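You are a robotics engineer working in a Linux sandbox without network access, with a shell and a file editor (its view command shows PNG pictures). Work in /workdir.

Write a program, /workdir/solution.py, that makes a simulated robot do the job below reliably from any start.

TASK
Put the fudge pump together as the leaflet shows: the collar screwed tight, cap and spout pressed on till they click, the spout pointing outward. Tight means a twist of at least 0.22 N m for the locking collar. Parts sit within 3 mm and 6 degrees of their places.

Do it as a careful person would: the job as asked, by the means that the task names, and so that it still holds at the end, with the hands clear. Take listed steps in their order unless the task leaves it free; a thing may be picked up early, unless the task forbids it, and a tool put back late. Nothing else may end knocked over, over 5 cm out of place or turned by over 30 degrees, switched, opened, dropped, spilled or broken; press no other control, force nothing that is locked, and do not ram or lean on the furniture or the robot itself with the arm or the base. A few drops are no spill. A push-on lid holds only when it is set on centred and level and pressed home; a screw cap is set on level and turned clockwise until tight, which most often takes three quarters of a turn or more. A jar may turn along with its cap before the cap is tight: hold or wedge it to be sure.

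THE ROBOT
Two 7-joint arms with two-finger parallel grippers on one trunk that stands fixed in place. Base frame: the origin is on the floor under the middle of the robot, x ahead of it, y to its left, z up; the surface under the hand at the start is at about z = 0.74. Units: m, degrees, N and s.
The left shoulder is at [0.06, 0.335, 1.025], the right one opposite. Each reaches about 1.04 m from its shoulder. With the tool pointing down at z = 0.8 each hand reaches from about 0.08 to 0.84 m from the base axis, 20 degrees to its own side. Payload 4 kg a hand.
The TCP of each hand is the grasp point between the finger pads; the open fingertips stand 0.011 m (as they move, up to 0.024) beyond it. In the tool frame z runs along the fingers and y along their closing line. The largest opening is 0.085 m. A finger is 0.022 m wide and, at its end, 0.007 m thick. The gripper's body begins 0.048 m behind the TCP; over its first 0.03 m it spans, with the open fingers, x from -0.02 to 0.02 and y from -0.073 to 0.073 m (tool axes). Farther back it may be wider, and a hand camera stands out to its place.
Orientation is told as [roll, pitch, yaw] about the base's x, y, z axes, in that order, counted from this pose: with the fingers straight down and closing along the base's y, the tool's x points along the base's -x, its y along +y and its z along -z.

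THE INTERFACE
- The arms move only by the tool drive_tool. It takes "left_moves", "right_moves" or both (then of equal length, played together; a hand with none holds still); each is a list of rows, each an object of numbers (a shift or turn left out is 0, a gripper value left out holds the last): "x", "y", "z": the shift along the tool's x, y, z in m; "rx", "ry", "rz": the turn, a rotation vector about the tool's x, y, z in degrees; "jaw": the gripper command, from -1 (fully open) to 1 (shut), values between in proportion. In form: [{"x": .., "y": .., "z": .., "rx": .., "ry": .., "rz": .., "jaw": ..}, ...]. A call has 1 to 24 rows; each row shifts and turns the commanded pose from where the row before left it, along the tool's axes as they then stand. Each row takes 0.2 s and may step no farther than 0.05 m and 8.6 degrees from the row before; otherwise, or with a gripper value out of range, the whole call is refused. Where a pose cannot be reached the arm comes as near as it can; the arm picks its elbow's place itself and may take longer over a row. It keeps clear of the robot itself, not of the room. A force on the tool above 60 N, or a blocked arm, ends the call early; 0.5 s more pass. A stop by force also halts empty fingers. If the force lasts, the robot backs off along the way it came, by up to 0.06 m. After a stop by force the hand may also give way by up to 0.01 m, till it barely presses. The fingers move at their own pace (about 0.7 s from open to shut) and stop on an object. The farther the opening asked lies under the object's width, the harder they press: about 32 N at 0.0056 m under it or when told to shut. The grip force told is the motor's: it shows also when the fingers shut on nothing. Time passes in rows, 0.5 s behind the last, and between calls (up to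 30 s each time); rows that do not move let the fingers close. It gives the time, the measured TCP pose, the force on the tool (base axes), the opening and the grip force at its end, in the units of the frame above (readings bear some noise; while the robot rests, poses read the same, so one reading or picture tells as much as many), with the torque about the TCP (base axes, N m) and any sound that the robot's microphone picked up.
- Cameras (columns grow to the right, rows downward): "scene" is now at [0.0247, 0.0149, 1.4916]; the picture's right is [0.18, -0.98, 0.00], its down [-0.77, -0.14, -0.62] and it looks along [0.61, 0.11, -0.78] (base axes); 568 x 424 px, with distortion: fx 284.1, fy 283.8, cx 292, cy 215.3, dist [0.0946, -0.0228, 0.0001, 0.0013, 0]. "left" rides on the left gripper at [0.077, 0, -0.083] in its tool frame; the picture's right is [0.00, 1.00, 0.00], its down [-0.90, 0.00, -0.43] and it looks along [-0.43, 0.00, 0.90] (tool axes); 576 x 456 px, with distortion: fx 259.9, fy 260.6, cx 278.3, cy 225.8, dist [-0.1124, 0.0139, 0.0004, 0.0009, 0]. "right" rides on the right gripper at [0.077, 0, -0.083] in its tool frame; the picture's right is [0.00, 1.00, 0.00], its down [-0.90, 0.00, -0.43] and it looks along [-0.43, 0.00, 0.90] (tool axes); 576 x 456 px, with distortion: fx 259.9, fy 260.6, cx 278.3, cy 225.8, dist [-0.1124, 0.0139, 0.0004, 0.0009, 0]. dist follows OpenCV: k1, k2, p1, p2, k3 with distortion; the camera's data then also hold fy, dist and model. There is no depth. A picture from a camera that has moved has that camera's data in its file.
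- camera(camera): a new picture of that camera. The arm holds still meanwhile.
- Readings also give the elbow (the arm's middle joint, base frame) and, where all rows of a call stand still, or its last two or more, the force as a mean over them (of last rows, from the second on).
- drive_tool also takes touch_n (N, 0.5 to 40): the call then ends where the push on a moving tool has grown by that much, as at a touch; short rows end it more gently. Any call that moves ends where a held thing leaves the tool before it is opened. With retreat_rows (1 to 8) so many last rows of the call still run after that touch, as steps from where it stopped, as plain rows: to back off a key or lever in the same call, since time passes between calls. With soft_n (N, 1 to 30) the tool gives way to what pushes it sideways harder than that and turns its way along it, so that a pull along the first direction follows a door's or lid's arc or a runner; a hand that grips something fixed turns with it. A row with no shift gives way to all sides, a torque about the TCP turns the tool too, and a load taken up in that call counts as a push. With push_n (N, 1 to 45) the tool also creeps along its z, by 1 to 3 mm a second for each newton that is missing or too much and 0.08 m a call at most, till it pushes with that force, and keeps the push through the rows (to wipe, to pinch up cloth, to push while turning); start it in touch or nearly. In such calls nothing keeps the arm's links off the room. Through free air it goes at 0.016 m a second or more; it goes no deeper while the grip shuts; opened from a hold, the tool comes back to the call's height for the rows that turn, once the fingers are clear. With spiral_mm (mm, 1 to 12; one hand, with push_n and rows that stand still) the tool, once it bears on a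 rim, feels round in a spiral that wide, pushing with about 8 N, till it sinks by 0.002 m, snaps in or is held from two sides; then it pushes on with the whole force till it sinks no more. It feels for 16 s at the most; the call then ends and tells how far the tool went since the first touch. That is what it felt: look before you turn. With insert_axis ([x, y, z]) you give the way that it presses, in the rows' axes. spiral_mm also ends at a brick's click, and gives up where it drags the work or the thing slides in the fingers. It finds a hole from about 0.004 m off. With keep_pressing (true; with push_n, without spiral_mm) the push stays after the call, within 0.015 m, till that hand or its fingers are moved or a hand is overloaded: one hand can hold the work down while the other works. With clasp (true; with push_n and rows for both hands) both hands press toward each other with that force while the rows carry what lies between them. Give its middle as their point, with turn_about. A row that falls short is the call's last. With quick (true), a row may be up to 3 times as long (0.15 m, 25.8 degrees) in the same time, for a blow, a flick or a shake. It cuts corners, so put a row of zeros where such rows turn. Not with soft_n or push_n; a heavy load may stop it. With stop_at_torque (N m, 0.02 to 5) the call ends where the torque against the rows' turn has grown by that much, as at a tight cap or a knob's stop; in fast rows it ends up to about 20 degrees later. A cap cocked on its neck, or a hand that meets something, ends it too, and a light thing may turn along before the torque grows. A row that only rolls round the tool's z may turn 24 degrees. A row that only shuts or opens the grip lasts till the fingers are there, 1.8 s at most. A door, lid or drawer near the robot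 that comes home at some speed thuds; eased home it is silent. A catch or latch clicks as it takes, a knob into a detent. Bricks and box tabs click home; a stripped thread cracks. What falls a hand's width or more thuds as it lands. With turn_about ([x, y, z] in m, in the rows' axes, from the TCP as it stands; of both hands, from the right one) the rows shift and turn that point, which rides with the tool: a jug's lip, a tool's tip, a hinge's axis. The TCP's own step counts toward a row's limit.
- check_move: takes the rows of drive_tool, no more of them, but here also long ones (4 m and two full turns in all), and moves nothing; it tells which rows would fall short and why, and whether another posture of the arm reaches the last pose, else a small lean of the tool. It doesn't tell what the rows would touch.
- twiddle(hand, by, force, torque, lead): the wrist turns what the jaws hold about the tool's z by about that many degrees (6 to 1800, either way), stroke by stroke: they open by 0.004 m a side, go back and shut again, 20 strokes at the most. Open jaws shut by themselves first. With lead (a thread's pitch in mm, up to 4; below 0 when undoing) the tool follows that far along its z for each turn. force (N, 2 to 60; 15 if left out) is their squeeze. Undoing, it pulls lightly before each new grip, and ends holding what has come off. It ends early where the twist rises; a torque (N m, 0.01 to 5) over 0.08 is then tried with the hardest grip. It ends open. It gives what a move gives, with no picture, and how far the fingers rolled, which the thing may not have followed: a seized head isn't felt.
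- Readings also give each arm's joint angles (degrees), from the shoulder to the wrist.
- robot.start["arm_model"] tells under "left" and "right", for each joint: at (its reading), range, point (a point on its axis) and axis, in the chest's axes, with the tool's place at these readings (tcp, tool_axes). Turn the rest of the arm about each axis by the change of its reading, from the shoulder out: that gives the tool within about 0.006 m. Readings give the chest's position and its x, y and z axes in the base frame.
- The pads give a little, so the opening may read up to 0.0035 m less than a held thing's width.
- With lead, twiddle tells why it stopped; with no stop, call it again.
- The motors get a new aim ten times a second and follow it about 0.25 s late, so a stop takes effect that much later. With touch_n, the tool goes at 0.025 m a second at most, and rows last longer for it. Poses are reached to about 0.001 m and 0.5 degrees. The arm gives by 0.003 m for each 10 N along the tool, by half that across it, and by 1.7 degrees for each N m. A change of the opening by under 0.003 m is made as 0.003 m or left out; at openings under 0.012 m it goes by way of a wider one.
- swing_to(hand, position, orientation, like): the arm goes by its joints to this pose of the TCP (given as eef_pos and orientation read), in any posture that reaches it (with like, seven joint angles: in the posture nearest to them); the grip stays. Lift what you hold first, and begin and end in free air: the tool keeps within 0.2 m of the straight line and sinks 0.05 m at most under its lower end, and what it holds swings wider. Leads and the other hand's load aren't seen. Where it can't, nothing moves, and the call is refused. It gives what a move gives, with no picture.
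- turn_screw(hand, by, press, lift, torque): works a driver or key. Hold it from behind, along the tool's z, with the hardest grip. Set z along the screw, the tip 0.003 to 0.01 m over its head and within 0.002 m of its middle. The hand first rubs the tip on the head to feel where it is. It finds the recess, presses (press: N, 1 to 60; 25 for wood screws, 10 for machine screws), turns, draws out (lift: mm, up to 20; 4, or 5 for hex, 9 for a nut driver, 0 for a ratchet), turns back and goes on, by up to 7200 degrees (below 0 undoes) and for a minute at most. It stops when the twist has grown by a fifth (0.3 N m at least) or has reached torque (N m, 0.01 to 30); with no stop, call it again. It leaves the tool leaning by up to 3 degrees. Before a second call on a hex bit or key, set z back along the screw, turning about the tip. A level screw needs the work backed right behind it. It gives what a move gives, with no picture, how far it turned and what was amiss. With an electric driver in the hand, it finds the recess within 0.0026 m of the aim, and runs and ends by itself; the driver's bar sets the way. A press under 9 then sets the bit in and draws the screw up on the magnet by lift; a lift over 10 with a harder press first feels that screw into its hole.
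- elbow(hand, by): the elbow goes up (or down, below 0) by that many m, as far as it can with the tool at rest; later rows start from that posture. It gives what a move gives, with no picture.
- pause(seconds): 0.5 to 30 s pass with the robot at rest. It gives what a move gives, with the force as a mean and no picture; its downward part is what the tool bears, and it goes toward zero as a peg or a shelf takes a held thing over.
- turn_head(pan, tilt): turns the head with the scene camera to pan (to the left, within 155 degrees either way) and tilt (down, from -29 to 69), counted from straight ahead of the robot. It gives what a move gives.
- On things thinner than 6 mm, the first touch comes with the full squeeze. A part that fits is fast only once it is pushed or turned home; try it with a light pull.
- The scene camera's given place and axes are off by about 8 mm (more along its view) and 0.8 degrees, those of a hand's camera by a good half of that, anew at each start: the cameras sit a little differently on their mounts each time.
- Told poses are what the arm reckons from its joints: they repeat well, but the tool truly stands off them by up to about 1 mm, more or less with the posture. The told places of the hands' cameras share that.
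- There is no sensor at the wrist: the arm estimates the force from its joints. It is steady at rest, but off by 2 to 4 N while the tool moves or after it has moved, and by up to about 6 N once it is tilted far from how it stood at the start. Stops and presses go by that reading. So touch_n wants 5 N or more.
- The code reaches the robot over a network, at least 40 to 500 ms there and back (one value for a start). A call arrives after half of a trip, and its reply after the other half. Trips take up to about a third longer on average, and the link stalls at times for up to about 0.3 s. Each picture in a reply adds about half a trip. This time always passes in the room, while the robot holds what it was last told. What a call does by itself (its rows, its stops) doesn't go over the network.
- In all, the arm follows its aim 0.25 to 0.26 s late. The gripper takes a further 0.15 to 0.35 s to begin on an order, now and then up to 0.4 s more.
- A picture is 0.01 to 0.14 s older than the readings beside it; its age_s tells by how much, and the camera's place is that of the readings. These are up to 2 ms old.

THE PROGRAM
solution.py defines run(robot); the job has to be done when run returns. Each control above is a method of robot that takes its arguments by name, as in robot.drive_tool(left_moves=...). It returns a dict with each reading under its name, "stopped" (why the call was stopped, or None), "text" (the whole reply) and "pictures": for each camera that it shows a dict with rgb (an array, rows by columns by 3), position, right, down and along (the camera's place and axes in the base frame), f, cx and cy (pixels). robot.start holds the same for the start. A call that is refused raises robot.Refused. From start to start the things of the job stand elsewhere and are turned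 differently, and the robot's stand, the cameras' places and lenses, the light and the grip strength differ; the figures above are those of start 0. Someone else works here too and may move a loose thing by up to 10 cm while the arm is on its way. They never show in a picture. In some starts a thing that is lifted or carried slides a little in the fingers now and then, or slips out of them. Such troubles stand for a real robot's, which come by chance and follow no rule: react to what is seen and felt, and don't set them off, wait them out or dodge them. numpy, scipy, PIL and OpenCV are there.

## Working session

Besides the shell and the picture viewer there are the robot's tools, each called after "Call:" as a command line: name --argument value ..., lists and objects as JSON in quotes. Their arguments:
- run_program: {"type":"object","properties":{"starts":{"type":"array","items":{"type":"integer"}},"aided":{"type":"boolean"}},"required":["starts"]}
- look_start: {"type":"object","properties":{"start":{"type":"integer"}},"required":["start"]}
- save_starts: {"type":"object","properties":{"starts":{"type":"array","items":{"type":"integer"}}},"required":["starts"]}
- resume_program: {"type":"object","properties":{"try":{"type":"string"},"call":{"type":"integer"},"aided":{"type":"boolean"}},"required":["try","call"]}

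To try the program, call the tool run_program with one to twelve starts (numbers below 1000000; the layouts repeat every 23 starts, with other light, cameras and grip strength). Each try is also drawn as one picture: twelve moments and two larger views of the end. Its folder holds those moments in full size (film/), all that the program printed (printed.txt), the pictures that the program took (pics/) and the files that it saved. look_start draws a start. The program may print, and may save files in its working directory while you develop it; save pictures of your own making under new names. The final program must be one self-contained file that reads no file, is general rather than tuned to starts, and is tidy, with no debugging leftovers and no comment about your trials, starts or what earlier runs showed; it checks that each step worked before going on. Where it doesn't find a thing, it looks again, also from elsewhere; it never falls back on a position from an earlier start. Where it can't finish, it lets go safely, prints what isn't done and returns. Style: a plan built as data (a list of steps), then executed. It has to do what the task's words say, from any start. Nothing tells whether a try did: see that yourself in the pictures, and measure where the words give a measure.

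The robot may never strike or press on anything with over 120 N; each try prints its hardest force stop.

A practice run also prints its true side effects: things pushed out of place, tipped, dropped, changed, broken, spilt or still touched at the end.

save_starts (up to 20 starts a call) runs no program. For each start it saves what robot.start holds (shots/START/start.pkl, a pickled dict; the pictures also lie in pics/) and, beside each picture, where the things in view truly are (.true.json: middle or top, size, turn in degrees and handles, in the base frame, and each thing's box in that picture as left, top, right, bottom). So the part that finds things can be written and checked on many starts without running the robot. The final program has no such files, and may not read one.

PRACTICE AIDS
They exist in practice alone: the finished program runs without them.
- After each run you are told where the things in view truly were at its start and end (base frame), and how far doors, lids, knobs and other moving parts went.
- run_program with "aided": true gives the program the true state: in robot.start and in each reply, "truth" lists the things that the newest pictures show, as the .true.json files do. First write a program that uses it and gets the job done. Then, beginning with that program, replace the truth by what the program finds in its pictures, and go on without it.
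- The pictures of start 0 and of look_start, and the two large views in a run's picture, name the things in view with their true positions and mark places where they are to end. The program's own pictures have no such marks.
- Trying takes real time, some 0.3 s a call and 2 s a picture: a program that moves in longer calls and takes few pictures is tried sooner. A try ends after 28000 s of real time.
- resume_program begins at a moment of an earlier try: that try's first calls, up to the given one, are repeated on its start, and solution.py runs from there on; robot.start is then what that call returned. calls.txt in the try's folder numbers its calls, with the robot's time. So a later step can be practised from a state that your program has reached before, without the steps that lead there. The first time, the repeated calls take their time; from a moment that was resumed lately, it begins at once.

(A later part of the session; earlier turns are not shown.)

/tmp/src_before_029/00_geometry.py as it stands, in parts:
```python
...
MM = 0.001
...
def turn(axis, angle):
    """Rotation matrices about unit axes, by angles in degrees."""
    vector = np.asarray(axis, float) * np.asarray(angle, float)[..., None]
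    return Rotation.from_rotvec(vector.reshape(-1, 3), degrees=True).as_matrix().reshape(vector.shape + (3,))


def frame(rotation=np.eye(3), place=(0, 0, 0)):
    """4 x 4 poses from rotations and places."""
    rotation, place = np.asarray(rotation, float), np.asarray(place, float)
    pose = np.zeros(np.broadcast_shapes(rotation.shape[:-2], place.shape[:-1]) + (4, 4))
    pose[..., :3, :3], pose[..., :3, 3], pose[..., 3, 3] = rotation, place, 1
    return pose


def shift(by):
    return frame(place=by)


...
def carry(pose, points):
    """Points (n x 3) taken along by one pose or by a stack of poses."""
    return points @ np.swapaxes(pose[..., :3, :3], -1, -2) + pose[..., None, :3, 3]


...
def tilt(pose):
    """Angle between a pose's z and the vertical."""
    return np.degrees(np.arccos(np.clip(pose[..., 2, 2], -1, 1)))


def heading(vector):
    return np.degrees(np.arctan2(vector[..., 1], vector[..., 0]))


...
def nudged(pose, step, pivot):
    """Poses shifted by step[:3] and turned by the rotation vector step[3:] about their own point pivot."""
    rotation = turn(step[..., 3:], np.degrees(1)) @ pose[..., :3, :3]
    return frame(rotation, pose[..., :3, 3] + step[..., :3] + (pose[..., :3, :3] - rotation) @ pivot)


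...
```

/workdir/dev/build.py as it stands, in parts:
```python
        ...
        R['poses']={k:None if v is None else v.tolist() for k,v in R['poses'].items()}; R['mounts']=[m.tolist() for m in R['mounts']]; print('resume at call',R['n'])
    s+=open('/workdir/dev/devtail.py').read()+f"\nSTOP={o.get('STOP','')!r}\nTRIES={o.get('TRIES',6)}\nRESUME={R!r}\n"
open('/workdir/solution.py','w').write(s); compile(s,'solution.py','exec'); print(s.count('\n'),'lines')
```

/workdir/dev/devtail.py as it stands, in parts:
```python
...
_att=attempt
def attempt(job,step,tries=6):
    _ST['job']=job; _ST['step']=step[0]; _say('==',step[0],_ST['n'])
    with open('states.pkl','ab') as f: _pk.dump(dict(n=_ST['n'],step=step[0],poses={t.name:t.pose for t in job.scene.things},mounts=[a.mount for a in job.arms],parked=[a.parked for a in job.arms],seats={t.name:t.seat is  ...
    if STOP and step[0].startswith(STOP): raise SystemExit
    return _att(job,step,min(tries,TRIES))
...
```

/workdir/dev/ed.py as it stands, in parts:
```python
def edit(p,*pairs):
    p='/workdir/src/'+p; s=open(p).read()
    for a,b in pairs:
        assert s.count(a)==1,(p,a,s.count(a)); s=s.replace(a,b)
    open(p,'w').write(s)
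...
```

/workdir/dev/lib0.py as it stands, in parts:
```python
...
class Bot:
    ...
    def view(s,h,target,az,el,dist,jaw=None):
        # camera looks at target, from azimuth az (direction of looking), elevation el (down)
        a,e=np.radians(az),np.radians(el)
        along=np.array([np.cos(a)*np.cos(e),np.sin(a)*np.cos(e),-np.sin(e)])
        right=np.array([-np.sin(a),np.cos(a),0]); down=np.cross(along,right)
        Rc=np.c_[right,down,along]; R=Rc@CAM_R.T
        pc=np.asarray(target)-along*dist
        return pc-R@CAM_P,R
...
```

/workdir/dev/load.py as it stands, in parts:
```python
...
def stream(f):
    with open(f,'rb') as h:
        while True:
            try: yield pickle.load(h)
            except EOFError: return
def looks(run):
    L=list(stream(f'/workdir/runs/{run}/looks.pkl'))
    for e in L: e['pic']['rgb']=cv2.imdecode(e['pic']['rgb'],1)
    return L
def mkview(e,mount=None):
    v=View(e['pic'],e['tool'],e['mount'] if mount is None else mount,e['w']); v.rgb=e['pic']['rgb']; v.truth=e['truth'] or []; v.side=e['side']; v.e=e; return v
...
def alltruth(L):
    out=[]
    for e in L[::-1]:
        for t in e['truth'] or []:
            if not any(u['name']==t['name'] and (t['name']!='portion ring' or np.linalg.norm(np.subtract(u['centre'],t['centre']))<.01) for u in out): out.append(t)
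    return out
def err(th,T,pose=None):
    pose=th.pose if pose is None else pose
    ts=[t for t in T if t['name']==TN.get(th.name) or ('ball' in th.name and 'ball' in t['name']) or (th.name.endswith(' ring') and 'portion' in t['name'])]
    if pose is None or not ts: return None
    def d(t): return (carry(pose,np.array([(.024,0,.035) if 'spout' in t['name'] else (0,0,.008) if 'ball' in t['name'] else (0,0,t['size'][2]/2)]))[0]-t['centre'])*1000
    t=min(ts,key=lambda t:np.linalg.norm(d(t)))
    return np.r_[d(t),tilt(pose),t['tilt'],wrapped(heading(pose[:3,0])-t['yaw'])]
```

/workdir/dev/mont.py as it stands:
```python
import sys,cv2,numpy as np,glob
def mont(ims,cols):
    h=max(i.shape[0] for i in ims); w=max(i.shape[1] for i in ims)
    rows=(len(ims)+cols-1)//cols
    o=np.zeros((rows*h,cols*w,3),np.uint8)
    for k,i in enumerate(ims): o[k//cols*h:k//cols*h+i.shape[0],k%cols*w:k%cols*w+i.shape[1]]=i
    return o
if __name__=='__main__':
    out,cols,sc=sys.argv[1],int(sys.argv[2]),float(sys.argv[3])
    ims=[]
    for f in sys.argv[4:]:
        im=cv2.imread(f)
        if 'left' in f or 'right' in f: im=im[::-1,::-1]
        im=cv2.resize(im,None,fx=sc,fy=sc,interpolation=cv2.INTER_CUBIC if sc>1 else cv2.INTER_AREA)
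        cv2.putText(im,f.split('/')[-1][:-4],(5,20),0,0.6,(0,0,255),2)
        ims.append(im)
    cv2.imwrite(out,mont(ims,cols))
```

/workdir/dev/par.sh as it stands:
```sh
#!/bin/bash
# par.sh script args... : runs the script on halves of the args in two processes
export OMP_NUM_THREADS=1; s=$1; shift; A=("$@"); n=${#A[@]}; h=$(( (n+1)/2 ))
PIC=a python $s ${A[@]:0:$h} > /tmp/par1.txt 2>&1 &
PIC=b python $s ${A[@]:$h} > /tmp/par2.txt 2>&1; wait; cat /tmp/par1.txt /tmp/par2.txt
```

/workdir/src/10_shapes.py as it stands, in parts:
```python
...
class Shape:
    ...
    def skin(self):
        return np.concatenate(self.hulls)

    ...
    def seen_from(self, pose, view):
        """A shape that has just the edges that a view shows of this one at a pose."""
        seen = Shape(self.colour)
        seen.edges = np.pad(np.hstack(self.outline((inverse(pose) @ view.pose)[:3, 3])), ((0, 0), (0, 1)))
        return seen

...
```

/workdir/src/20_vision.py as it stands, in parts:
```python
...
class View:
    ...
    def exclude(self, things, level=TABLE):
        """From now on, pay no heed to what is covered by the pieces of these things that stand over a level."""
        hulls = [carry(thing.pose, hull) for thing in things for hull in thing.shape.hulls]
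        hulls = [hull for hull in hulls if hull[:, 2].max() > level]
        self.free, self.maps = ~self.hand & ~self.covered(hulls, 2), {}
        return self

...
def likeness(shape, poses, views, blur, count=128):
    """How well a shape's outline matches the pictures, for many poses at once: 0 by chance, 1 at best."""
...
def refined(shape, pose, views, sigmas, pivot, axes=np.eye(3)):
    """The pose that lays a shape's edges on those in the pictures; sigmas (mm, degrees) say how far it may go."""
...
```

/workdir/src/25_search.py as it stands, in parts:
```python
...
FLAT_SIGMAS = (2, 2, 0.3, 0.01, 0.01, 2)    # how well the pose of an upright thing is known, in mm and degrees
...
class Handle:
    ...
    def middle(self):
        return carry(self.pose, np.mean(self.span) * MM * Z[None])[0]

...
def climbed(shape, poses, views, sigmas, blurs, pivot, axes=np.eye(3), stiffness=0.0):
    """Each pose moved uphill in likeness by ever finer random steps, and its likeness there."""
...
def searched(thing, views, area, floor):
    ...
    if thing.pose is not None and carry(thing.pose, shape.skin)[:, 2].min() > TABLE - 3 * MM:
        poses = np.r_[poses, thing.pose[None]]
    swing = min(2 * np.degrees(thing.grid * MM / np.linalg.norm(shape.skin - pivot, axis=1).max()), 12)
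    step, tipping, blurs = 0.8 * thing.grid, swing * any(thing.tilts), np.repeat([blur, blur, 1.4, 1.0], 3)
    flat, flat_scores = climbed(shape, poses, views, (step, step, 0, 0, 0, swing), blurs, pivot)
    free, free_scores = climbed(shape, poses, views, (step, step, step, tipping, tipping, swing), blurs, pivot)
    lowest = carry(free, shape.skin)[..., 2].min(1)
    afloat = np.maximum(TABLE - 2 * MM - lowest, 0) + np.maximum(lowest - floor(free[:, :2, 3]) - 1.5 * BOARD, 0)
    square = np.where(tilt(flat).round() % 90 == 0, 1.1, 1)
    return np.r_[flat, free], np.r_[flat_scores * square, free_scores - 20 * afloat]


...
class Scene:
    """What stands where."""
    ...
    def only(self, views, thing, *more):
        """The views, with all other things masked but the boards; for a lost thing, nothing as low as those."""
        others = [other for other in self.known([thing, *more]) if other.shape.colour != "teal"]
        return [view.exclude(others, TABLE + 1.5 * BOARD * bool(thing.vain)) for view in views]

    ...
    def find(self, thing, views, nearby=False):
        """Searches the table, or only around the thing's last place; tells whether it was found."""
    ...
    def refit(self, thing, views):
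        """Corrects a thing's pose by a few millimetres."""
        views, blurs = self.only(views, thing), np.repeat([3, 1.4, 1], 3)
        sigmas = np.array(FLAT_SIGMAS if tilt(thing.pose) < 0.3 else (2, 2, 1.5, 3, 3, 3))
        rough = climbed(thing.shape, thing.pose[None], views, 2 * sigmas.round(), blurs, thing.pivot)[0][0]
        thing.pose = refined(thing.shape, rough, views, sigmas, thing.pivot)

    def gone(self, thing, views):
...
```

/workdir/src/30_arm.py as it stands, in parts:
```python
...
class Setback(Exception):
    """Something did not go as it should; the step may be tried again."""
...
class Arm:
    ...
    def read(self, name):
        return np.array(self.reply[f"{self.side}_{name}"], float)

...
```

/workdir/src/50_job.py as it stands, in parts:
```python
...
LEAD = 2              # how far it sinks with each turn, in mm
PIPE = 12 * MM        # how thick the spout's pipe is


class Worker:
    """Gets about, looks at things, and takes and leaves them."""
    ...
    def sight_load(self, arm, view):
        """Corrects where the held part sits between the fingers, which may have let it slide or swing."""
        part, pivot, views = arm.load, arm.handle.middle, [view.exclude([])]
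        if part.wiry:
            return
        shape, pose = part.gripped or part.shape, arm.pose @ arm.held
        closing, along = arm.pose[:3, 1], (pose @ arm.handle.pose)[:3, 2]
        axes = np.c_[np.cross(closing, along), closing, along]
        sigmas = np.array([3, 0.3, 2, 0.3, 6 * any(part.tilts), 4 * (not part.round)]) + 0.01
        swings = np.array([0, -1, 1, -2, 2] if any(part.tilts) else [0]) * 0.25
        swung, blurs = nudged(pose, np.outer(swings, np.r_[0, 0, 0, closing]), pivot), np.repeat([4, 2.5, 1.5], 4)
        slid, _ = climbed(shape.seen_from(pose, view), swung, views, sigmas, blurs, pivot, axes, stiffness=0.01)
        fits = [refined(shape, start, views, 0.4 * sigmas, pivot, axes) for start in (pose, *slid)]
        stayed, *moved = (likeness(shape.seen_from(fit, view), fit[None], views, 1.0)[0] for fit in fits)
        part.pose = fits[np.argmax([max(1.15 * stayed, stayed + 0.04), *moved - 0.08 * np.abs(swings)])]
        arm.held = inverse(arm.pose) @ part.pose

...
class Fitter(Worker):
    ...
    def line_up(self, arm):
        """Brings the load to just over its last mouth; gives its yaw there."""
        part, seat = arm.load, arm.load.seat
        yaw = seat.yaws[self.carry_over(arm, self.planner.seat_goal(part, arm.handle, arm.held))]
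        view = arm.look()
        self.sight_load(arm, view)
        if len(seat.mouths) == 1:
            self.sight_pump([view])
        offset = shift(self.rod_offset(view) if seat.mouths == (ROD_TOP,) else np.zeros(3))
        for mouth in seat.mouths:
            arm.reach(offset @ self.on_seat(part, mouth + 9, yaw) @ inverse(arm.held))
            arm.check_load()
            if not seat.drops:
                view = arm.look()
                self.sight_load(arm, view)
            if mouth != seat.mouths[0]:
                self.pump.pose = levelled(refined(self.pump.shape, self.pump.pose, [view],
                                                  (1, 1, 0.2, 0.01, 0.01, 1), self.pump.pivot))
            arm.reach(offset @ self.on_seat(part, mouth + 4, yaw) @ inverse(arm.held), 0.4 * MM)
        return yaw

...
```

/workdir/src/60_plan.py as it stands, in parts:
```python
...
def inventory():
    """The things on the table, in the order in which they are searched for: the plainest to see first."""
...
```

```bash
cd /workdir && tail -n +31 dev/load.py; cat dev/b5.py | head -40
```

```text
NAMES={'large valve ball':'BALL','small valve ball':'BALL','pump spring':'SPRING','pump plunger':'PLUNGER','pump cover':'COVER','portion ring':'RING','locking collar':'COLLAR','plunger cap':'CAP','pump spout':'SPOUT','pump body':'BODY','fudge pump leaflet':'LEAFLET','large drying board':'LARGE_BOARD','small drying board':'SMALL_BOARD'}
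def tcentre(t):
    return np.array({'pump spout':(.024,0,.035)}.get(t['name'],(0,0,t['size'][2]/2)))
def tposes(t):
    """candidate poses from a truth entry"""
    c=tcentre(t)
    if t['name']=='fudge pump leaflet':
        R=turn(Z,t['yaw']+90); return frame(R,np.r_[t['centre'][:2],TABLE]-R@(.0965,0,0))[None]
    if t['tilt']<1 or 'ball' in t['name']: R=turn(Z,t['yaw'])[None]
    else:
        R=np.array([turn(turn(Z,a)@X,t['tilt'])@turn(Z,b) for a in range(0,360,6) for b in (range(0,360,6) if t['name'] in('pump spout','pump cover') else [0])])
        if t['name'] in('pump spout','pump cover'): R=R[np.abs(wrapped(heading(R[:,:,0])-t['yaw']))<6]
    return frame(R,np.array(t['centre'])-R@c)
def tfit(t,views):
    sh=globals()[NAMES[t['name']]]; P=tposes(t)
    p=P[np.argmax(likeness(sh,P,views,1.5))] if len(P)>1 else P[0]
    return sh,p
def fscore(sh,pose,views,blur=1.):
    tot=n=0
    for v in views:
        if not hasattr(v,'ev'): v.ev={}
        k=(sh.colour,blur)
        if k not in v.ev: v.ev[k]=v.evidence(sh.colour,blur)
        rel=inverse(v.pose)@pose; P,T=sh.outline(inverse(rel)[:3,3]); px,nm=v.lens.edges(carry(rel,P),T@rel[:3,:3].T)
        f=sampled(v.ev[k],px[None])[0]; n2=nm*nm
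        tot+=(f[:,0]*n2.real+f[:,1]*n2.imag).sum(); n+=f[:,3].sum()
    return tot/(n+1)
def near(V,c,n):
    c=np.array(c)
    d=[np.linalg.norm(v.pose[:3,3]-c) if v.at(~v.hand,v.lens.pixels(carry(inverse(v.pose),c[None])))[0] and carry(inverse(v.pose),c[None])[0,2]>.03 else 9 for v in V]
    return [V[i] for i in np.argsort(d)[:n] if d[i]<9]
def stream(f):
    with open(f,'rb') as h:
        while True:
            try: yield pickle.load(h)
            except EOFError: return
def looks(run):
    L=list(stream(f'/workdir/runs/{run}/looks.pkl'))
    for e in L: e['pic']['rgb']=cv2.imdecode(e['pic']['rgb'],1)
    return L
def mkview(e,mount=None):
    v=View(e['pic'],e['tool'],e['mount'] if mount is None else mount,e['w']); v.rgb=e['pic']['rgb']; v.truth=e['truth'] or []; v.side=e['side']; v.e=e; return v
def surveyviews(L):
    M={h:calibrated_mount([e['pic'] for e in L[:12] if e['side']==h]) for h in('left','right')}
    return [mkview(e,M[e['side']]) for e in L[:12]],M
def rss():
    return [int(re.search(k+r':\s+(\d+)',s).group(1))//1024 for k in('VmRSS','VmHWM')]
TN={'body':'pump body','cover':'pump cover','cap':'plunger cap','collar':'locking collar','plunger':'pump plunger','spout':'pump spout','spring':'pump spring','small board':'small drying board','large board':'large drying board'}
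def alltruth(L):
    out=[]
    for e in L[::-1]:
        for t in e['truth'] or []:
            if not any(u['name']==t['name'] and (t['name']!='portion ring' or np.linalg.norm(np.subtract(u['centre'],t['centre']))<.01) for u in out): out.append(t)
    return out
def err(th,T,pose=None):
    pose=th.pose if pose is None else pose
    ts=[t for t in T if t['name']==TN.get(th.name) or ('ball' in th.name and 'ball' in t['name']) or (th.name.endswith(' ring') and 'portion' in t['name'])]
    if pose is None or not ts: return None
    def d(t): return (carry(pose,np.array([(.024,0,.035) if 'spout' in t['name'] else (0,0,.008) if 'ball' in t['name'] else (0,0,t['size'][2]/2)]))[0]-t['centre'])*1000
    t=min(ts,key=lambda t:np.linalg.norm(d(t)))
    return np.r_[d(t),tilt(pose),t['tilt'],wrapped(heading(pose[:3,0])-t['yaw'])]
exec(open('/workdir/dev/load.py').read())
C=pickle.load(open('/tmp/hballs.pkl','rb'))
C=C[0::2] if sys.argv[1]=='0' else C[1::2]
H=Handle(15.8,(6,9),(1.5,),0); R={}; rng=np.random.default_rng(1)
def purchase(handle,held):
    tip=fingertip(handle.width*MM); x,_,z=np.moveaxis(carry(held,np.outer(np.linspace(*handle.span,16),Z)*MM),-1,0)
    return np.clip(np.min([11*MM-np.abs(x),tip-z,z-tip+37*MM],0),0,5*MM).mean(-1)/(5*MM)
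for run,e,t in C:
    view=mkview(e).exclude([]); views=[view]; r=t['size'][0]/2; tool=e['tool']
    tr=carry(inverse(tool),np.array([t['centre']]))[0]
    for dx,dz in((0,0),(5,1),(-5,-1),(3,3),(-3,2)):
        held=e['held'].copy(); held[:3,3]+=np.array([np.clip(tr[0]+dx*MM,-.008,.008),0,tr[2]+dz*MM])-carry(held,np.array([[0,0,r]]))[0]
        pose=tool@held; pivot=H.middle; closing,along=tool[:3,1],pose[:3,2]; axes=np.c_[np.cross(closing,along),closing,along]
        sigmas=np.array([3,.3,2,.3,0,0])+.01; blurs=np.repeat([4,2.5,1.5],4)
        def rec(k,p): R.setdefault(k,[]).append(abs(carry(inverse(tool)@p,np.array([[0,0,r]]))[0][0]-tr[0])*1000)
        rec('none',pose)
        shape=Shape().ball(r/MM)
        seen=shape.seen_from(pose,view)
        for tag,slides,bl in(('cur',[0],blurs),('slides',[0,-5,5],blurs),('slidesfine',[0,-4,4,-8,8],np.repeat([2.5,1.5],4))):
            st=shift(np.outer(slides,axes[:,0])*MM)@pose
            slid,_=climbed(seen,st,views,sigmas*(1,1,1,1,1,1),bl,pivot,axes,stiffness=.01)
            fits=np.array([refined(shape,s,views,.4*sigmas,pivot,axes) for s in(pose,*slid)])
            sc=np.array([likeness(shape.seen_from(f,view),f[None],views,1.)[0] for f in fits]); sc[0]=max(1.15*sc[0],sc[0]+.04)
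            rec(tag,fits[sc.argmax()]); pu=purchase(H,inverse(tool)@fits)
            rec(tag+' pad',fits[np.argmax(sc+.5*pu)])
        # plain scan
        xs=np.arange(-10,10.1,.5)*MM; G=tool@shift(np.outer(xs-carry(held,np.array([[0,0,r]]))[0][0],X))@held
        ed=likeness(seen,G,views,1.2); gl=Shape(sparkle=1).halo(r/MM,2,10); sp=likeness(gl,G,views,1.5,20)-likeness(Shape().halo(r/MM,2,10),G,views,1.5,20)
        for w in(0,.5,1): rec(f'scan {w}',G[np.argmax(ed+w*sp-.1*(xs/.008)**2)])
pickle.dump(R,open(f'/tmp/b5_{sys.argv[1]}.pkl','wb'))
```

```bash
cd /workdir && cat > dev/l1.py <<'E'
exec(open('/workdir/dev/load.py').read())
import os
out=[]
for f in sorted(glob.glob('/workdir/runs/0[23]*/looks.pkl')):
    run=f.split('/')[-2]
    if run<'021': continue
    for e in stream(f):
        if e['load'] and e['truth'] and e['load']!='spring' and e['w']>.004: out.append((run,e))
pickle.dump(out,open('/tmp/loads.pkl','wb'))
from collections import Counter
print(Counter(e['load'] for _,e in out))
E
python dev/l1.py; ls -la /tmp/loads.pkl
```

```text
Counter({'cover': 122, 'plunger': 113, 'spout': 82, 'second ring': 80, 'cap': 79, 'first ball': 76, 'collar': 76, 'second ball': 75, 'first ring': 74})
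-rw-r--r-- 1 agent agent 284665323 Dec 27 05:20 /tmp/loads.pkl
```

```bash
cd /workdir && cat > dev/l2.py <<'E'
exec(open('/workdir/dev/load.py').read())
import os
from types import SimpleNamespace as NS
C=pickle.load(open('/tmp/loads.pkl','rb')); k=int(sys.argv[1]); C=C[k::2]
R=[]
for run,e in C:
    if 'ball' in e['load']: continue
    part={t.name:t for t in inventory()}[e['load']]; view=mkview(e); views=[view.exclude([])]
    hs=[h for h in part.handles if h.fits(e['w'])]
    if not hs: continue
    handle=min(hs,key=lambda h:np.linalg.norm(carry(e['held'],h.middle[None])[0]-(0,0,.01)))
    pivot=handle.middle; shape=part.shape
    for s in (0,6,12,25):
        if s==25 and part.name!='plunger': continue
        pose=shift(s*MM*Z)@e['tool']@e['held']
        closing,along=e['tool'][:3,1],(pose@handle.pose)[:3,2]
        axes=np.c_[np.cross(closing,along),closing,along]
        sigmas=np.array([3,.3,2,.3,6*any(part.tilts),4*(not part.round)])+.01
        swings=np.array([0,-1,1,-2,2])*.25; drops=np.arange(8,np.ptp(handle.span),8)
        steps=np.r_[np.outer(swings,np.r_[0,0,0,closing]),np.outer(drops*MM,np.r_[-Z+closing*closing[2],0,0,0])]
        swung,blurs=nudged(pose,steps,pivot),np.repeat([4,2.5,1.5],4)
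        slid,_=climbed(shape.seen_from(pose,view),swung,views,sigmas,blurs,pivot,axes,stiffness=.01)
        fits=[refined(shape,st,views,.4*sigmas,pivot,axes) for st in(pose,*slid)]
        sc=np.array([likeness(shape.seen_from(f,view),f[None],views,1.)[0] for f in fits])
        E=[err(part,e['truth'],f) for f in fits]
        if E[0] is None: break
        R.append((run,e['n'],part.name,s,sc,np.array(E),drops))
pickle.dump(R,open(f'/tmp/l2_{k}.pkl','wb'))
E
time dev/par.sh dev/l2.py 0 1
cat > dev/l3.py <<'E'
import pickle,numpy as np
np.set_printoptions(precision=2,suppress=True,linewidth=200)
R=pickle.load(open('/tmp/l2_0.pkl','rb'))+pickle.load(open('/tmp/l2_1.pkl','rb'))
for name in('plunger','cover','collar','first ring','second ring','cap','spout'):
  for s in(0,6,12,25):
    rs=[r for r in R if r[2]==name and r[3]==s]
    if not rs: continue
    line=f'{name:12} {s:2} n={len(rs)}'
    for pen in(9,.06,.03,.01,0):
        es=[]
        for run,n,_,_,sc,E,drops in rs:
            v=sc-np.r_[0,.08*np.abs([0,.25,.25,.5,.5]),pen+0*drops]; v[0]=max(1.15*sc[0],sc[0]+.04)
            es.append(np.linalg.norm(E[v.argmax(),:3]))
        es=np.array(es); line+=f' | pen {pen}: {np.median(es):.1f} >3:{(es>3).sum():2} >6:{(es>6).sum():2}'
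    print(line)
E
python dev/l3.py
```

```text
Traceback (most recent call last):
  File "/workdir/dev/l2.py", line 8, in <module>
    part={t.name:t for t in inventory()}[e['load']]; view=mkview(e); views=[view.exclude([])]
                                                          ~~~~~~^^^
  File "<string>", line 72, in mkview
  File "/workdir/src/20_vision.py", line 104, in __init__
    xx, yy, xy = (blurred((a * b).mean(2), 0.7) for a, b in ((dx, dx), (dy, dy), (dx, dy)))
    ^^^^^^^^^^
  File "/workdir/src/20_vision.py", line 104, in <genexpr>
    xx, yy, xy = (blurred((a * b).mean(2), 0.7) for a, b in ((dx, dx), (dy, dy), (dx, dy)))
                          ~~~~~~~~~~~~^^^
numpy.exceptions.AxisError: axis 2 is out of bounds for array of dimension 2
Traceback (most recent call last):
  File "/workdir/dev/l2.py", line 8, in <module>
    part={t.name:t for t in inventory()}[e['load']]; view=mkview(e); views=[view.exclude([])]
                                                          ~~~~~~^^^
  File "<string>", line 72, in mkview
  File "/workdir/src/20_vision.py", line 104, in __init__
    xx, yy, xy = (blurred((a * b).mean(2), 0.7) for a, b in ((dx, dx), (dy, dy), (dx, dy)))
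    ^^^^^^^^^^
  File "/workdir/src/20_vision.py", line 104, in <genexpr>
    xx, yy, xy = (blurred((a * b).mean(2), 0.7) for a, b in ((dx, dx), (dy, dy), (dx, dy)))
                          ~~~~~~~~~~~~^^^
numpy.exceptions.AxisError: axis 2 is out of bounds for array of dimension 2
real	0m0.660s
user	0m0.909s
sys	0m0.322s
Traceback (most recent call last):
  File "/workdir/dev/l3.py", line 3, in <module>
    R=pickle.load(open('/tmp/l2_0.pkl','rb'))+pickle.load(open('/tmp/l2_1.pkl','rb'))
                  ~~~~^^^^^^^^^^^^^^^^^^^^^^
FileNotFoundError: [Errno 2] No such file or directory: '/tmp/l2_0.pkl'
```

```bash
cd /workdir && sed -i "s/    if 'ball' in e\['load'\]: continue/    if 'ball' in e['load']: continue\n    e['pic']['rgb']=cv2.imdecode(e['pic']['rgb'],1)/" dev/l2.py && time dev/par.sh dev/l2.py 0 1 && python dev/l3.py
```

```text
plunger       0 n=113 | pen 9: 0.9 >3:17 >6: 6 | pen 0.06: 1.0 >3:21 >6:10 | pen 0.03: 1.1 >3:27 >6:17 | pen 0.01: 1.1 >3:32 >6:26 | pen 0: 1.1 >3:32 >6:27
plunger       6 n=113 | pen 9: 5.9 >3:111 >6:46 | pen 0.06: 5.9 >3:107 >6:45 | pen 0.03: 5.9 >3:104 >6:50 | pen 0.01: 5.9 >3:90 >6:54 | pen 0: 5.9 >3:79 >6:54
plunger      12 n=113 | pen 9: 11.6 >3:113 >6:110 | pen 0.06: 11.2 >3:103 >6:77 | pen 0.03: 5.5 >3:100 >6:55 | pen 0.01: 4.6 >3:97 >6:44 | pen 0: 4.6 >3:97 >6:44
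plunger      25 n=113 | pen 9: 24.8 >3:113 >6:113 | pen 0.06: 5.8 >3:67 >6:51 | pen 0.03: 5.7 >3:66 >6:50 | pen 0.01: 5.7 >3:66 >6:50 | pen 0: 5.7 >3:66 >6:50
cover         0 n=122 | pen 9: 0.9 >3: 1 >6: 1 | pen 0.06: 0.9 >3: 1 >6: 1 | pen 0.03: 0.9 >3: 1 >6: 1 | pen 0.01: 0.9 >3: 1 >6: 1 | pen 0: 0.9 >3: 1 >6: 1
cover         6 n=122 | pen 9: 1.8 >3:12 >6: 1 | pen 0.06: 1.7 >3:12 >6: 1 | pen 0.03: 1.4 >3:12 >6: 0 | pen 0.01: 1.0 >3: 9 >6: 1 | pen 0: 1.0 >3: 8 >6: 1
cover        12 n=122 | pen 9: 4.7 >3:115 >6:21 | pen 0.06: 1.2 >3: 6 >6: 5 | pen 0.03: 1.2 >3: 6 >6: 5 | pen 0.01: 1.2 >3: 6 >6: 5 | pen 0: 1.2 >3: 6 >6: 5
collar        0 n=76 | pen 9: 1.1 >3:10 >6: 0 | pen 0.06: 1.1 >3:10 >6: 0 | pen 0.03: 1.1 >3:10 >6: 0 | pen 0.01: 1.1 >3:10 >6: 0 | pen 0: 1.1 >3:10 >6: 0
collar        6 n=76 | pen 9: 2.6 >3:35 >6:10 | pen 0.06: 2.4 >3:29 >6: 7 | pen 0.03: 2.3 >3:17 >6: 3 | pen 0.01: 2.2 >3: 9 >6: 0 | pen 0: 2.2 >3: 9 >6: 0
collar       12 n=76 | pen 9: 11.7 >3:74 >6:74 | pen 0.06: 2.0 >3:33 >6:28 | pen 0.03: 1.6 >3:22 >6:17 | pen 0.01: 1.5 >3:19 >6:14 | pen 0: 1.5 >3:15 >6: 8
first ring    0 n=74 | pen 9: 0.9 >3: 3 >6: 0 | pen 0.06: 0.9 >3: 3 >6: 0 | pen 0.03: 0.9 >3: 3 >6: 0 | pen 0.01: 0.9 >3: 3 >6: 0 | pen 0: 0.9 >3: 3 >6: 0
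first ring    6 n=74 | pen 9: 3.8 >3:56 >6: 6 | pen 0.06: 3.3 >3:47 >6: 3 | pen 0.03: 2.6 >3:27 >6: 0 | pen 0.01: 2.6 >3:24 >6: 0 | pen 0: 2.6 >3:23 >6: 0
first ring   12 n=74 | pen 9: 10.9 >3:74 >6:74 | pen 0.06: 1.8 >3: 8 >6: 6 | pen 0.03: 1.8 >3: 4 >6: 1 | pen 0.01: 1.8 >3: 3 >6: 0 | pen 0: 1.8 >3: 3 >6: 0
second ring   0 n=80 | pen 9: 1.0 >3: 9 >6: 6 | pen 0.06: 1.0 >3: 9 >6: 6 | pen 0.03: 1.0 >3: 9 >6: 6 | pen 0.01: 1.0 >3: 9 >6: 6 | pen 0: 1.0 >3: 9 >6: 6
second ring   6 n=80 | pen 9: 3.7 >3:60 >6: 7 | pen 0.06: 3.2 >3:46 >6: 5 | pen 0.03: 2.7 >3:31 >6: 4 | pen 0.01: 2.7 >3:30 >6: 6 | pen 0: 2.7 >3:30 >6: 6
second ring  12 n=80 | pen 9: 10.3 >3:80 >6:72 | pen 0.06: 1.8 >3:13 >6: 5 | pen 0.03: 1.7 >3:10 >6: 3 | pen 0.01: 1.7 >3:10 >6: 3 | pen 0: 1.7 >3: 9 >6: 2
cap           0 n=79 | pen 9: 0.8 >3: 0 >6: 0 | pen 0.06: 0.8 >3: 0 >6: 0 | pen 0.03: 0.8 >3: 0 >6: 0 | pen 0.01: 0.8 >3: 0 >6: 0 | pen 0: 0.8 >3: 0 >6: 0
cap           6 n=79 | pen 9: 2.8 >3:29 >6: 0 | pen 0.06: 2.8 >3:29 >6: 0 | pen 0.03: 2.8 >3:29 >6: 0 | pen 0.01: 2.7 >3:26 >6: 0 | pen 0: 2.6 >3:22 >6: 0
cap          12 n=79 | pen 9: 7.9 >3:79 >6:68 | pen 0.06: 2.0 >3: 8 >6: 3 | pen 0.03: 2.0 >3: 2 >6: 1 | pen 0.01: 2.0 >3: 2 >6: 1 | pen 0: 2.0 >3: 1 >6: 0
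spout         0 n=82 | pen 9: 1.3 >3: 6 >6: 0 | pen 0.06: 1.3 >3: 6 >6: 0 | pen 0.03: 1.3 >3: 6 >6: 0 | pen 0.01: 1.3 >3: 6 >6: 0 | pen 0: 1.3 >3: 6 >6: 0
spout         6 n=82 | pen 9: 1.8 >3:31 >6: 9 | pen 0.06: 1.2 >3: 5 >6: 0 | pen 0.03: 1.2 >3: 5 >6: 0 | pen 0.01: 1.2 >3: 5 >6: 0 | pen 0: 1.2 >3: 7 >6: 0
spout        12 n=82 | pen 9: 11.4 >3:80 >6:77 | pen 0.06: 1.2 >3: 6 >6: 0 | pen 0.03: 1.2 >3: 6 >6: 0 | pen 0.01: 1.2 >3: 6 >6: 0 | pen 0: 1.2 >3: 6 >6: 0
real	1m49.629s
user	3m34.314s
sys	0m0.537s
```

```bash
cd /workdir && python - <<'E'
import glob,re,numpy as np
n=0
for f in sorted(glob.glob('runs/02[1-9]_*/trace.txt')+glob.glob('runs/030_*/trace.txt')):
    last=None
    for l in open(f):
        if ' swing ' in l or 'SETBACK' in l: last=None
        m=re.match(r' sight_load (.*) err \[(.*?)\] tilt ([\d.]+)/([\d.]+)(.*?) like ([-\d.]+) held \[(.*?)\] (.*)',l)
        if m and 'ball' not in m[1] and 'spring' not in m[1]:
            h=np.array(m[7].split(),float); 
            if last is not None:
                n+=1
                if np.linalg.norm(h-last[0])>4 or abs(float(m[8])-last[1])>5: print(f.split('/')[1],'d %.1f %.1f'%(np.linalg.norm(h-last[0]),float(m[8])-last[1]),l.strip()[11:90])
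            last=h,float(m[8])
print(n)
E
```

```text
021_start23 d 9.3 -4.7 plunger err [ 2.2  3.4 -0.9] tilt 4.6/1 like 0.40 held [-44.1   0.1  93.1] 30.0
021_start23 d 8.8 -3.9 plunger err [ 0.4  4.1 -2.4] tilt 4.2/1 like 0.40 held [-44.1   0.2  94.1] 29.3
021_start27 d 9.1 -5.0 plunger err [ 2.   2.5 -0.2] tilt 4.7/1 like 0.41 held [-43.3  -0.1  92.9] 29.6
021_start27 d 8.5 -4.8 plunger err [ 1.1  2.9 -0.8] tilt 5.1/0 like 0.34 held [-44.   -0.1  92.9] 29.8
021_start39 d 9.8 -5.0 plunger err [ 2.8  4.2 -1. ] tilt 5.0/1 like 0.44 held [-42.3   0.1  93. ] 29.2
021_start42 d 9.3 -4.7 plunger err [ 2.3  3.4 -1.3] tilt 4.7/0 like 0.44 held [-44.6   0.1  93.3] 30.3
021_start42 d 10.4 -5.3 plunger err [ 3.6  2.3 -1.3] tilt 5.1/0 like 0.47 held [-41.9   0.4  95.3] 28.0
021_start45 d 4.5 4.0 cover err [  2.1 -14.7 -43.7] tilt 4.1/47 yaw 3.1 like 0.13 held [34.2  0.7 62.
028_start1009 d 4.2 4.1 cover err [ 0.9 -0.5  1.8] tilt 4.2/4 yaw 0.3 like 0.52 held [43.5 -0.4 52.9] 2
028_start1009 d 5.3 5.3 cover err [ 0.6 -1.5  1. ] tilt 5.3/5 yaw 0.3 like 0.52 held [41.1  1.2 56.9] 2
030_start2995 d 4.8 5.2 cover err [-0.2 -0.2  0.2] tilt 5.4/5 yaw 0.0 like 0.55 held [57.8  2.5 42.2] 1
030_start4 d 32.8 22.0 plunger err [ -0.5 -10.3  26.2] tilt 22.1/23 like 0.36 held [-28.5  -0.1  95.6]
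324
```

```bash
cd /workdir && python - <<'E'
import pickle,numpy as np
R=pickle.load(open('/tmp/l2_0.pkl','rb'))+pickle.load(open('/tmp/l2_1.pkl','rb'))
for s in(0,6,12):
    rs=[r for r in R if r[2]=='plunger' and r[3]==s]; line=f'{s}'
    for pen in(9,.1,.06):
        es=[]
        for run,n,_,_,sc,E,drops in rs:
            v=sc-np.r_[0,.08*np.abs([0,.25,.25,.5,.5]),pen+9*(drops>8)]; v[0]=max(1.15*sc[0],sc[0]+.04)
            es.append(np.linalg.norm(E[v.argmax(),:3]))
        es=np.array(es); line+=f' | pen {pen}: {np.median(es):.1f} >3:{(es>3).sum():2} >6:{(es>6).sum():2}'
    print(line)
E
python - <<'E'
exec(open('/workdir/dev/ed.py').read())
edit('50_job.py',
('''        swings = np.array([0, -1, 1, -2, 2] if any(part.tilts) else [0]) * 0.25
        swung, blurs = nudged(pose, np.outer(swings, np.r_[0, 0, 0, closing]), pivot), np.repeat([4, 2.5, 1.5], 4)
        slid, _ = climbed(shape.seen_from(pose, view), swung, views, sigmas, blurs, pivot, axes, stiffness=0.01)
''','''        swings, drops, costs = np.transpose(SLIPS if any(part.tilts) else SLIPS[:1])
        starts = nudged(pose, np.c_[np.outer(-drops * MM, Z), np.outer(np.radians(swings), closing)], pivot)
        slid, _ = climbed(shape.seen_from(pose, view), starts, views, sigmas, np.repeat([4, 2.5, 1.5], 4), pivot, axes,
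                          stiffness=0.01)
'''),
('*moved - 0.08 * np.abs(swings)])]','*moved - costs])]'),
('''PIPE = 12 * MM        # how thick the spout's pipe is
''','''PIPE = 12 * MM        # how thick the spout's pipe is
# Ways in which a part may have slipped in the fingers: its swing in degrees, its drop in mm, and how unlikely that is.
SLIPS = ((0, 0, 0), (-14, 0, 0.02), (14, 0, 0.02), (-28, 0, 0.04), (28, 0, 0.04), (0, 8, 0.06))
'''),
('''                self.sight_load(arm, view)
            if mouth != seat.mouths[0]:
''','''                self.sight_load(arm, view)
                if tilt(part.pose) > 15:
                    arm.misses += 1
                    raise Setback(f"the {part.name} has swung round in the fingers")
            if mouth != seat.mouths[0]:
'''))
edit('25_search.py',
('''        views, blurs = self.only(views, thing), np.repeat([3, 1.4, 1], 3)
        sigmas = np.array(FLAT_SIGMAS if tilt(thing.pose) < 0.3 else (2, 2, 1.5, 3, 3, 3))
        rough = climbed(thing.shape, thing.pose[None], views, 2 * sigmas.round(), blurs, thing.pivot)[0][0]
        thing.pose = refined(thing.shape, rough, views, sigmas, thing.pivot)
''','''        views, pose, sigmas = self.only(views, thing), thing.pose, (2, 2, 1.5, 3, 3, 3)
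        if square(pose):
            blurs, sigmas = np.repeat([3, 1.4, 1], 3), FLAT_SIGMAS
            pose = climbed(thing.shape, pose[None], views, (4, 4, 0, 0, 0, 4), blurs, thing.pivot)[0][0]
        thing.pose = refined(thing.shape, pose, views, sigmas, thing.pivot)
'''),
('''    square = np.where(tilt(flat).round() % 90 == 0, 1.1, 1)
    return np.r_[flat, free], np.r_[flat_scores * square, free_scores - 20 * afloat]
''','''    return np.r_[flat, free], np.r_[flat_scores * np.where(square(flat), 1.1, 1), free_scores - 20 * afloat]
'''))
edit('00_geometry.py',
('''def heading(vector):''','''def square(pose):
    """Whether a pose's z is plumb or level."""
    return tilt(pose).round() % 90 == 0


def heading(vector):'''))
E
grep -n "square" src/*.py | head -20
sed -i 's/def attempt(job,step,tries=6)/def attempt(job,step,tries=10)/' dev/devtail.py; sed -i "s/o.get('TRIES',6)/o.get('TRIES',10)/" dev/build.py
```

```text
0 | pen 9: 0.9 >3:17 >6: 6 | pen 0.1: 0.9 >3:17 >6: 6 | pen 0.06: 1.0 >3:20 >6: 9
6 | pen 9: 5.9 >3:111 >6:46 | pen 0.1: 5.9 >3:111 >6:44 | pen 0.06: 5.8 >3:108 >6:41
12 | pen 9: 11.6 >3:113 >6:110 | pen 0.1: 11.5 >3:108 >6:105 | pen 0.06: 11.2 >3:100 >6:84
src/00_geometry.py:64:def square(pose):
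src/10_shapes.py:96:                square = b * b - a * ((start[:, :2] ** 2).sum(1) - radius ** 2)
src/10_shapes.py:97:                root = np.sqrt(np.maximum(square, 0))
src/10_shapes.py:100:                hidden |= (square > 0) & (entry < np.minimum((root - b) / a, ends[1]))
src/20_vision.py:88:    step, prior = np.zeros(6), np.diag(1 / np.square(sigmas))
src/25_search.py:33:    def squared(self, held):
src/25_search.py:190:    return np.r_[flat, free], np.r_[flat_scores * np.where(square(flat), 1.1, 1), free_scores - 20 * afloat]
src/25_search.py:270:        if square(pose):
src/50_job.py:152:        arm.held = handle.squared(inverse(arm.pose) @ part.pose)
```

```bash
cd /workdir && python - <<'E'
exec(open('/workdir/dev/ed.py').read())
edit('10_shapes.py',('square = b * b','chord = b * b'),('np.maximum(square, 0)','np.maximum(chord, 0)'),('(square > 0)','(chord > 0)'))
edit('50_job.py',('(0, 8, 0.06))','(0, 8, 0.08))'))
E
cat dev/q2.py; grep -l "searched spring.*/90" runs/0[23]*/trace.txt
```

```text
exec(open('/workdir/dev/load.py').read())
# table pose from the three inspection views
import os
out=[]
for run in sys.argv[1:]:
    L=looks(run)
    for step in [p for p in PLAN if p[1]]:
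        es=[e for e in L if e['step']==step[0]][:3]
        if len(es)<3 or any(e['load'] for e in es): continue
        S=Scene(inventory()); th=S.named[step[1]]
        for t in S.things: t.pose=es[-1]['poses'].get(t.name)
        if th.pose is None: continue
        V=[mkview(e) for e in es]; T=alltruth(es)
        e0=err(th,T)
        if e0 is None or np.linalg.norm(e0[:3])>15: continue
        area=th.place[:2]+np.multiply.outer((0.02,0.14),[(-1,-1),(1,1)]); M=S.only(V,th)
        ps,sc=map(np.concatenate,zip(*[searched(th,M,a,lambda p:S.floor(p,[th])) for a in area]))
        sc=sc-[60*max(S.overlap(th,p)-1.5*MM,0) for p in ps]
        E=np.array([err(th,T,p) for p in ps]); k=sc.argmax(); th.pose=ps[k]; S.refit(th,V); e=err(th,T)
        out.append((run,th.name,E,sc,e))
        tl=lambda a:np.minimum(a,180-a) if th.flips else a
        if 'ball' not in th.name and abs(tl(e[3])-tl(e[4]))>3 or np.linalg.norm(e[:3])>3:
            g=np.abs(tl(E[:,3])-tl(E[:,4]))<3
            print(run,th.name,e.round(1)[:5],'best %.2f right %.2f'%(sc[k],sc[g].max(initial=0)),flush=True)
pickle.dump(out,open(f'/tmp/q2_{os.environ.get("PIC","a")}.pkl','wb')); print(len(out))
runs/021_start27/trace.txt
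runs/021_start39/trace.txt
runs/028_start1051/trace.txt
runs/029_start1051/trace.txt
runs/029_start16/trace.txt
runs/029_start4/trace.txt
runs/030_start3001/trace.txt
runs/030_start4/trace.txt
```

```bash
cd /workdir && cat > dev/sp2.py <<'E'
exec(open('/workdir/dev/load.py').read())
import os
def rests2(self,rolled):
    R=list(turn(Z,np.arange(3)*120))+[turn(Z,w)@turn(X,90)@turn(Z,r) for w in np.arange(0,180 if rolled>1 else 360,180/ways if rolled>1 else 18) for r in np.arange(rolled)*360/rolled]
    R=np.array(R); places=-R@self.pivot; places[:,2]=-(R@self.shape.skin.T)[:,2].min(1); return frame(R,places)
out=[]
for run in sys.argv[1:]:
    L=[e for e in stream(f'/workdir/runs/{run}/looks.pkl') if 'spring' in e['step']]
    for e in L: e['pic']['rgb']=cv2.imdecode(e['pic']['rgb'],1)
    i=0
    while i+3<=len(L):
        es=L[i:i+3]; ts=[next((t for t in e['truth'] or [] if t['name']=='pump spring'),None) for e in es]
        if any(e['w']<.08 or e['load'] for e in es) or None in ts or len({e['side'] for e in es})>1 or not .74<ts[0]['centre'][2]<.78 or np.ptp([t['centre'] for t in ts],axis=0).max()>.003 or es[2]['poses']['spring'] is None or np.linalg.norm(es[2]['poses']['spring'][:2,3]-ts[0]['centre'][:2])>.1: i+=1; continue
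        i+=3; V=[mkview(e) for e in es]; T=alltruth(es); line=f"{run} {es[0]['n']} {ts[0]['tilt']:3}"
        for rolled,ways in((1,0),(3,15),(4,20)):
            S=Scene(inventory()); th=S.named['spring']
            for t in S.things: t.pose=es[-1]['poses'].get(t.name)
            th.pose=shift(np.r_[ts[0]['centre'][:2],0.7]+(.008,-.008,0))
            th.rests=lambda: rests2(th,rolled); t0=time.time()
            ok=S.find(th,V,True); e=err(th,T); s=likeness(th.shape,th.pose[None],S.only(V,th),1.)[0]
            line+=f' | {np.linalg.norm(e[:2]):4.1f} {e[2]:5.1f} t{e[3]:3.0f} s{s:.2f} {time.time()-t0:.1f}s'
        print(line,flush=True)
E
dev/par.sh dev/sp2.py 021_start27 021_start39 028_start1051 029_start1051 029_start16 029_start4 030_start3001 030_start4
```

```text
021_start27 182  90 |  2.1   0.7 t 90 s0.58 1.6s |  2.4   0.5 t 90 s0.59 1.6s |  2.3   0.7 t 90 s0.57 1.6s
021_start39 187  90 | 28.2   0.8 t 90 s0.45 1.1s |  0.4   0.6 t 90 s0.51 1.4s | 22.9   0.8 t 90 s0.47 1.5s
028_start1051 194  90 |  1.7   0.9 t 90 s0.54 0.9s |  1.5  -0.2 t 86 s0.55 0.9s | 37.0   0.8 t 90 s0.45 1.1s
028_start1051 297 180 |  0.9  -0.0 t  0 s0.60 0.9s |  0.9  -0.0 t  0 s0.60 1.0s |  0.9  -0.0 t  0 s0.60 1.3s
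028_start1051 342  90 |  0.5  -0.3 t 90 s0.57 0.9s |  0.7  -0.4 t 90 s0.57 1.0s |  0.5  -0.3 t 90 s0.57 1.2s
028_start1051 354  90 |  0.9  -0.3 t 90 s0.55 0.9s |  2.3  -0.3 t 90 s0.56 1.0s |  2.8  -0.2 t 90 s0.55 1.2s
028_start1051 460   0 |  1.7  -0.0 t  0 s0.47 1.0s |  1.7  -0.0 t  0 s0.47 1.1s |  1.7  -0.0 t  0 s0.47 1.3s
028_start1051 472   0 |  0.4  -0.0 t  0 s0.50 0.9s |  0.4  -0.0 t  0 s0.50 1.1s |  0.4  -0.0 t  0 s0.50 1.2s
029_start1051 200  90 |  0.4   0.8 t 90 s0.57 0.9s |  0.9   0.6 t 90 s0.55 1.0s |  0.4   0.8 t 90 s0.57 1.2s
029_start1051 252 180 |  1.3   0.0 t  0 s0.61 0.9s |  1.3   0.0 t  0 s0.61 1.0s |  1.3   0.0 t  0 s0.61 1.2s
029_start16 202  90 |  1.2   0.9 t 90 s0.56 0.9s |  0.7   0.6 t 90 s0.56 1.0s |  2.0   0.9 t 90 s0.58 1.2s
029_start16 250 180 |  0.4   0.0 t  0 s0.64 0.9s |  0.4   0.0 t  0 s0.64 1.0s |  0.4   0.0 t  0 s0.64 1.2s
030_start3001 194   0 |  0.4  -0.1 t  0 s0.53 0.9s |  0.4  -0.1 t  0 s0.53 1.0s |  0.4  -0.1 t  0 s0.53 1.1s
030_start3001 218   0 |  0.5  -0.0 t  0 s0.48 0.9s |  0.5  -0.0 t  0 s0.48 1.0s |  0.5  -0.0 t  0 s0.48 1.2s
030_start3001 230   0 |  0.0  -0.1 t  0 s0.55 0.9s |  0.0  -0.1 t  0 s0.55 1.0s |  0.0  -0.1 t  0 s0.55 1.2s
030_start3001 277  90 |  2.3  -0.3 t 90 s0.46 1.5s |  1.5  -0.3 t 90 s0.46 1.6s |  1.9  -0.2 t 90 s0.46 1.6s
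030_start3001 290  90 |  3.6   0.0 t 90 s0.45 1.4s |  3.0  -0.5 t 90 s0.44 1.4s |  2.0  -0.0 t 90 s0.47 1.4s
030_start3001 346   0 |  0.8  -0.0 t  0 s0.56 1.3s |  0.8  -0.0 t  0 s0.56 1.3s |  0.8  -0.0 t  0 s0.56 1.4s
030_start3001 441  90 |  6.3  -0.3 t 90 s0.34 1.3s |  3.5  -0.3 t 90 s0.36 1.4s |  3.3  -0.2 t 90 s0.36 1.4s
030_start3001 525  90 |  3.5  -0.2 t 90 s0.41 1.3s |  3.8  -0.3 t 90 s0.40 1.3s |  1.1  -0.2 t 90 s0.40 1.3s
030_start4 183  90 |  2.6   0.7 t 90 s0.46 0.8s |  1.2   0.6 t 90 s0.47 0.9s |  0.5   0.8 t 90 s0.47 1.1s
030_start4 230 180 |  0.5  -0.1 t  0 s0.56 0.8s |  0.5  -0.1 t  0 s0.56 0.9s |  0.5  -0.1 t  0 s0.56 1.1s
```

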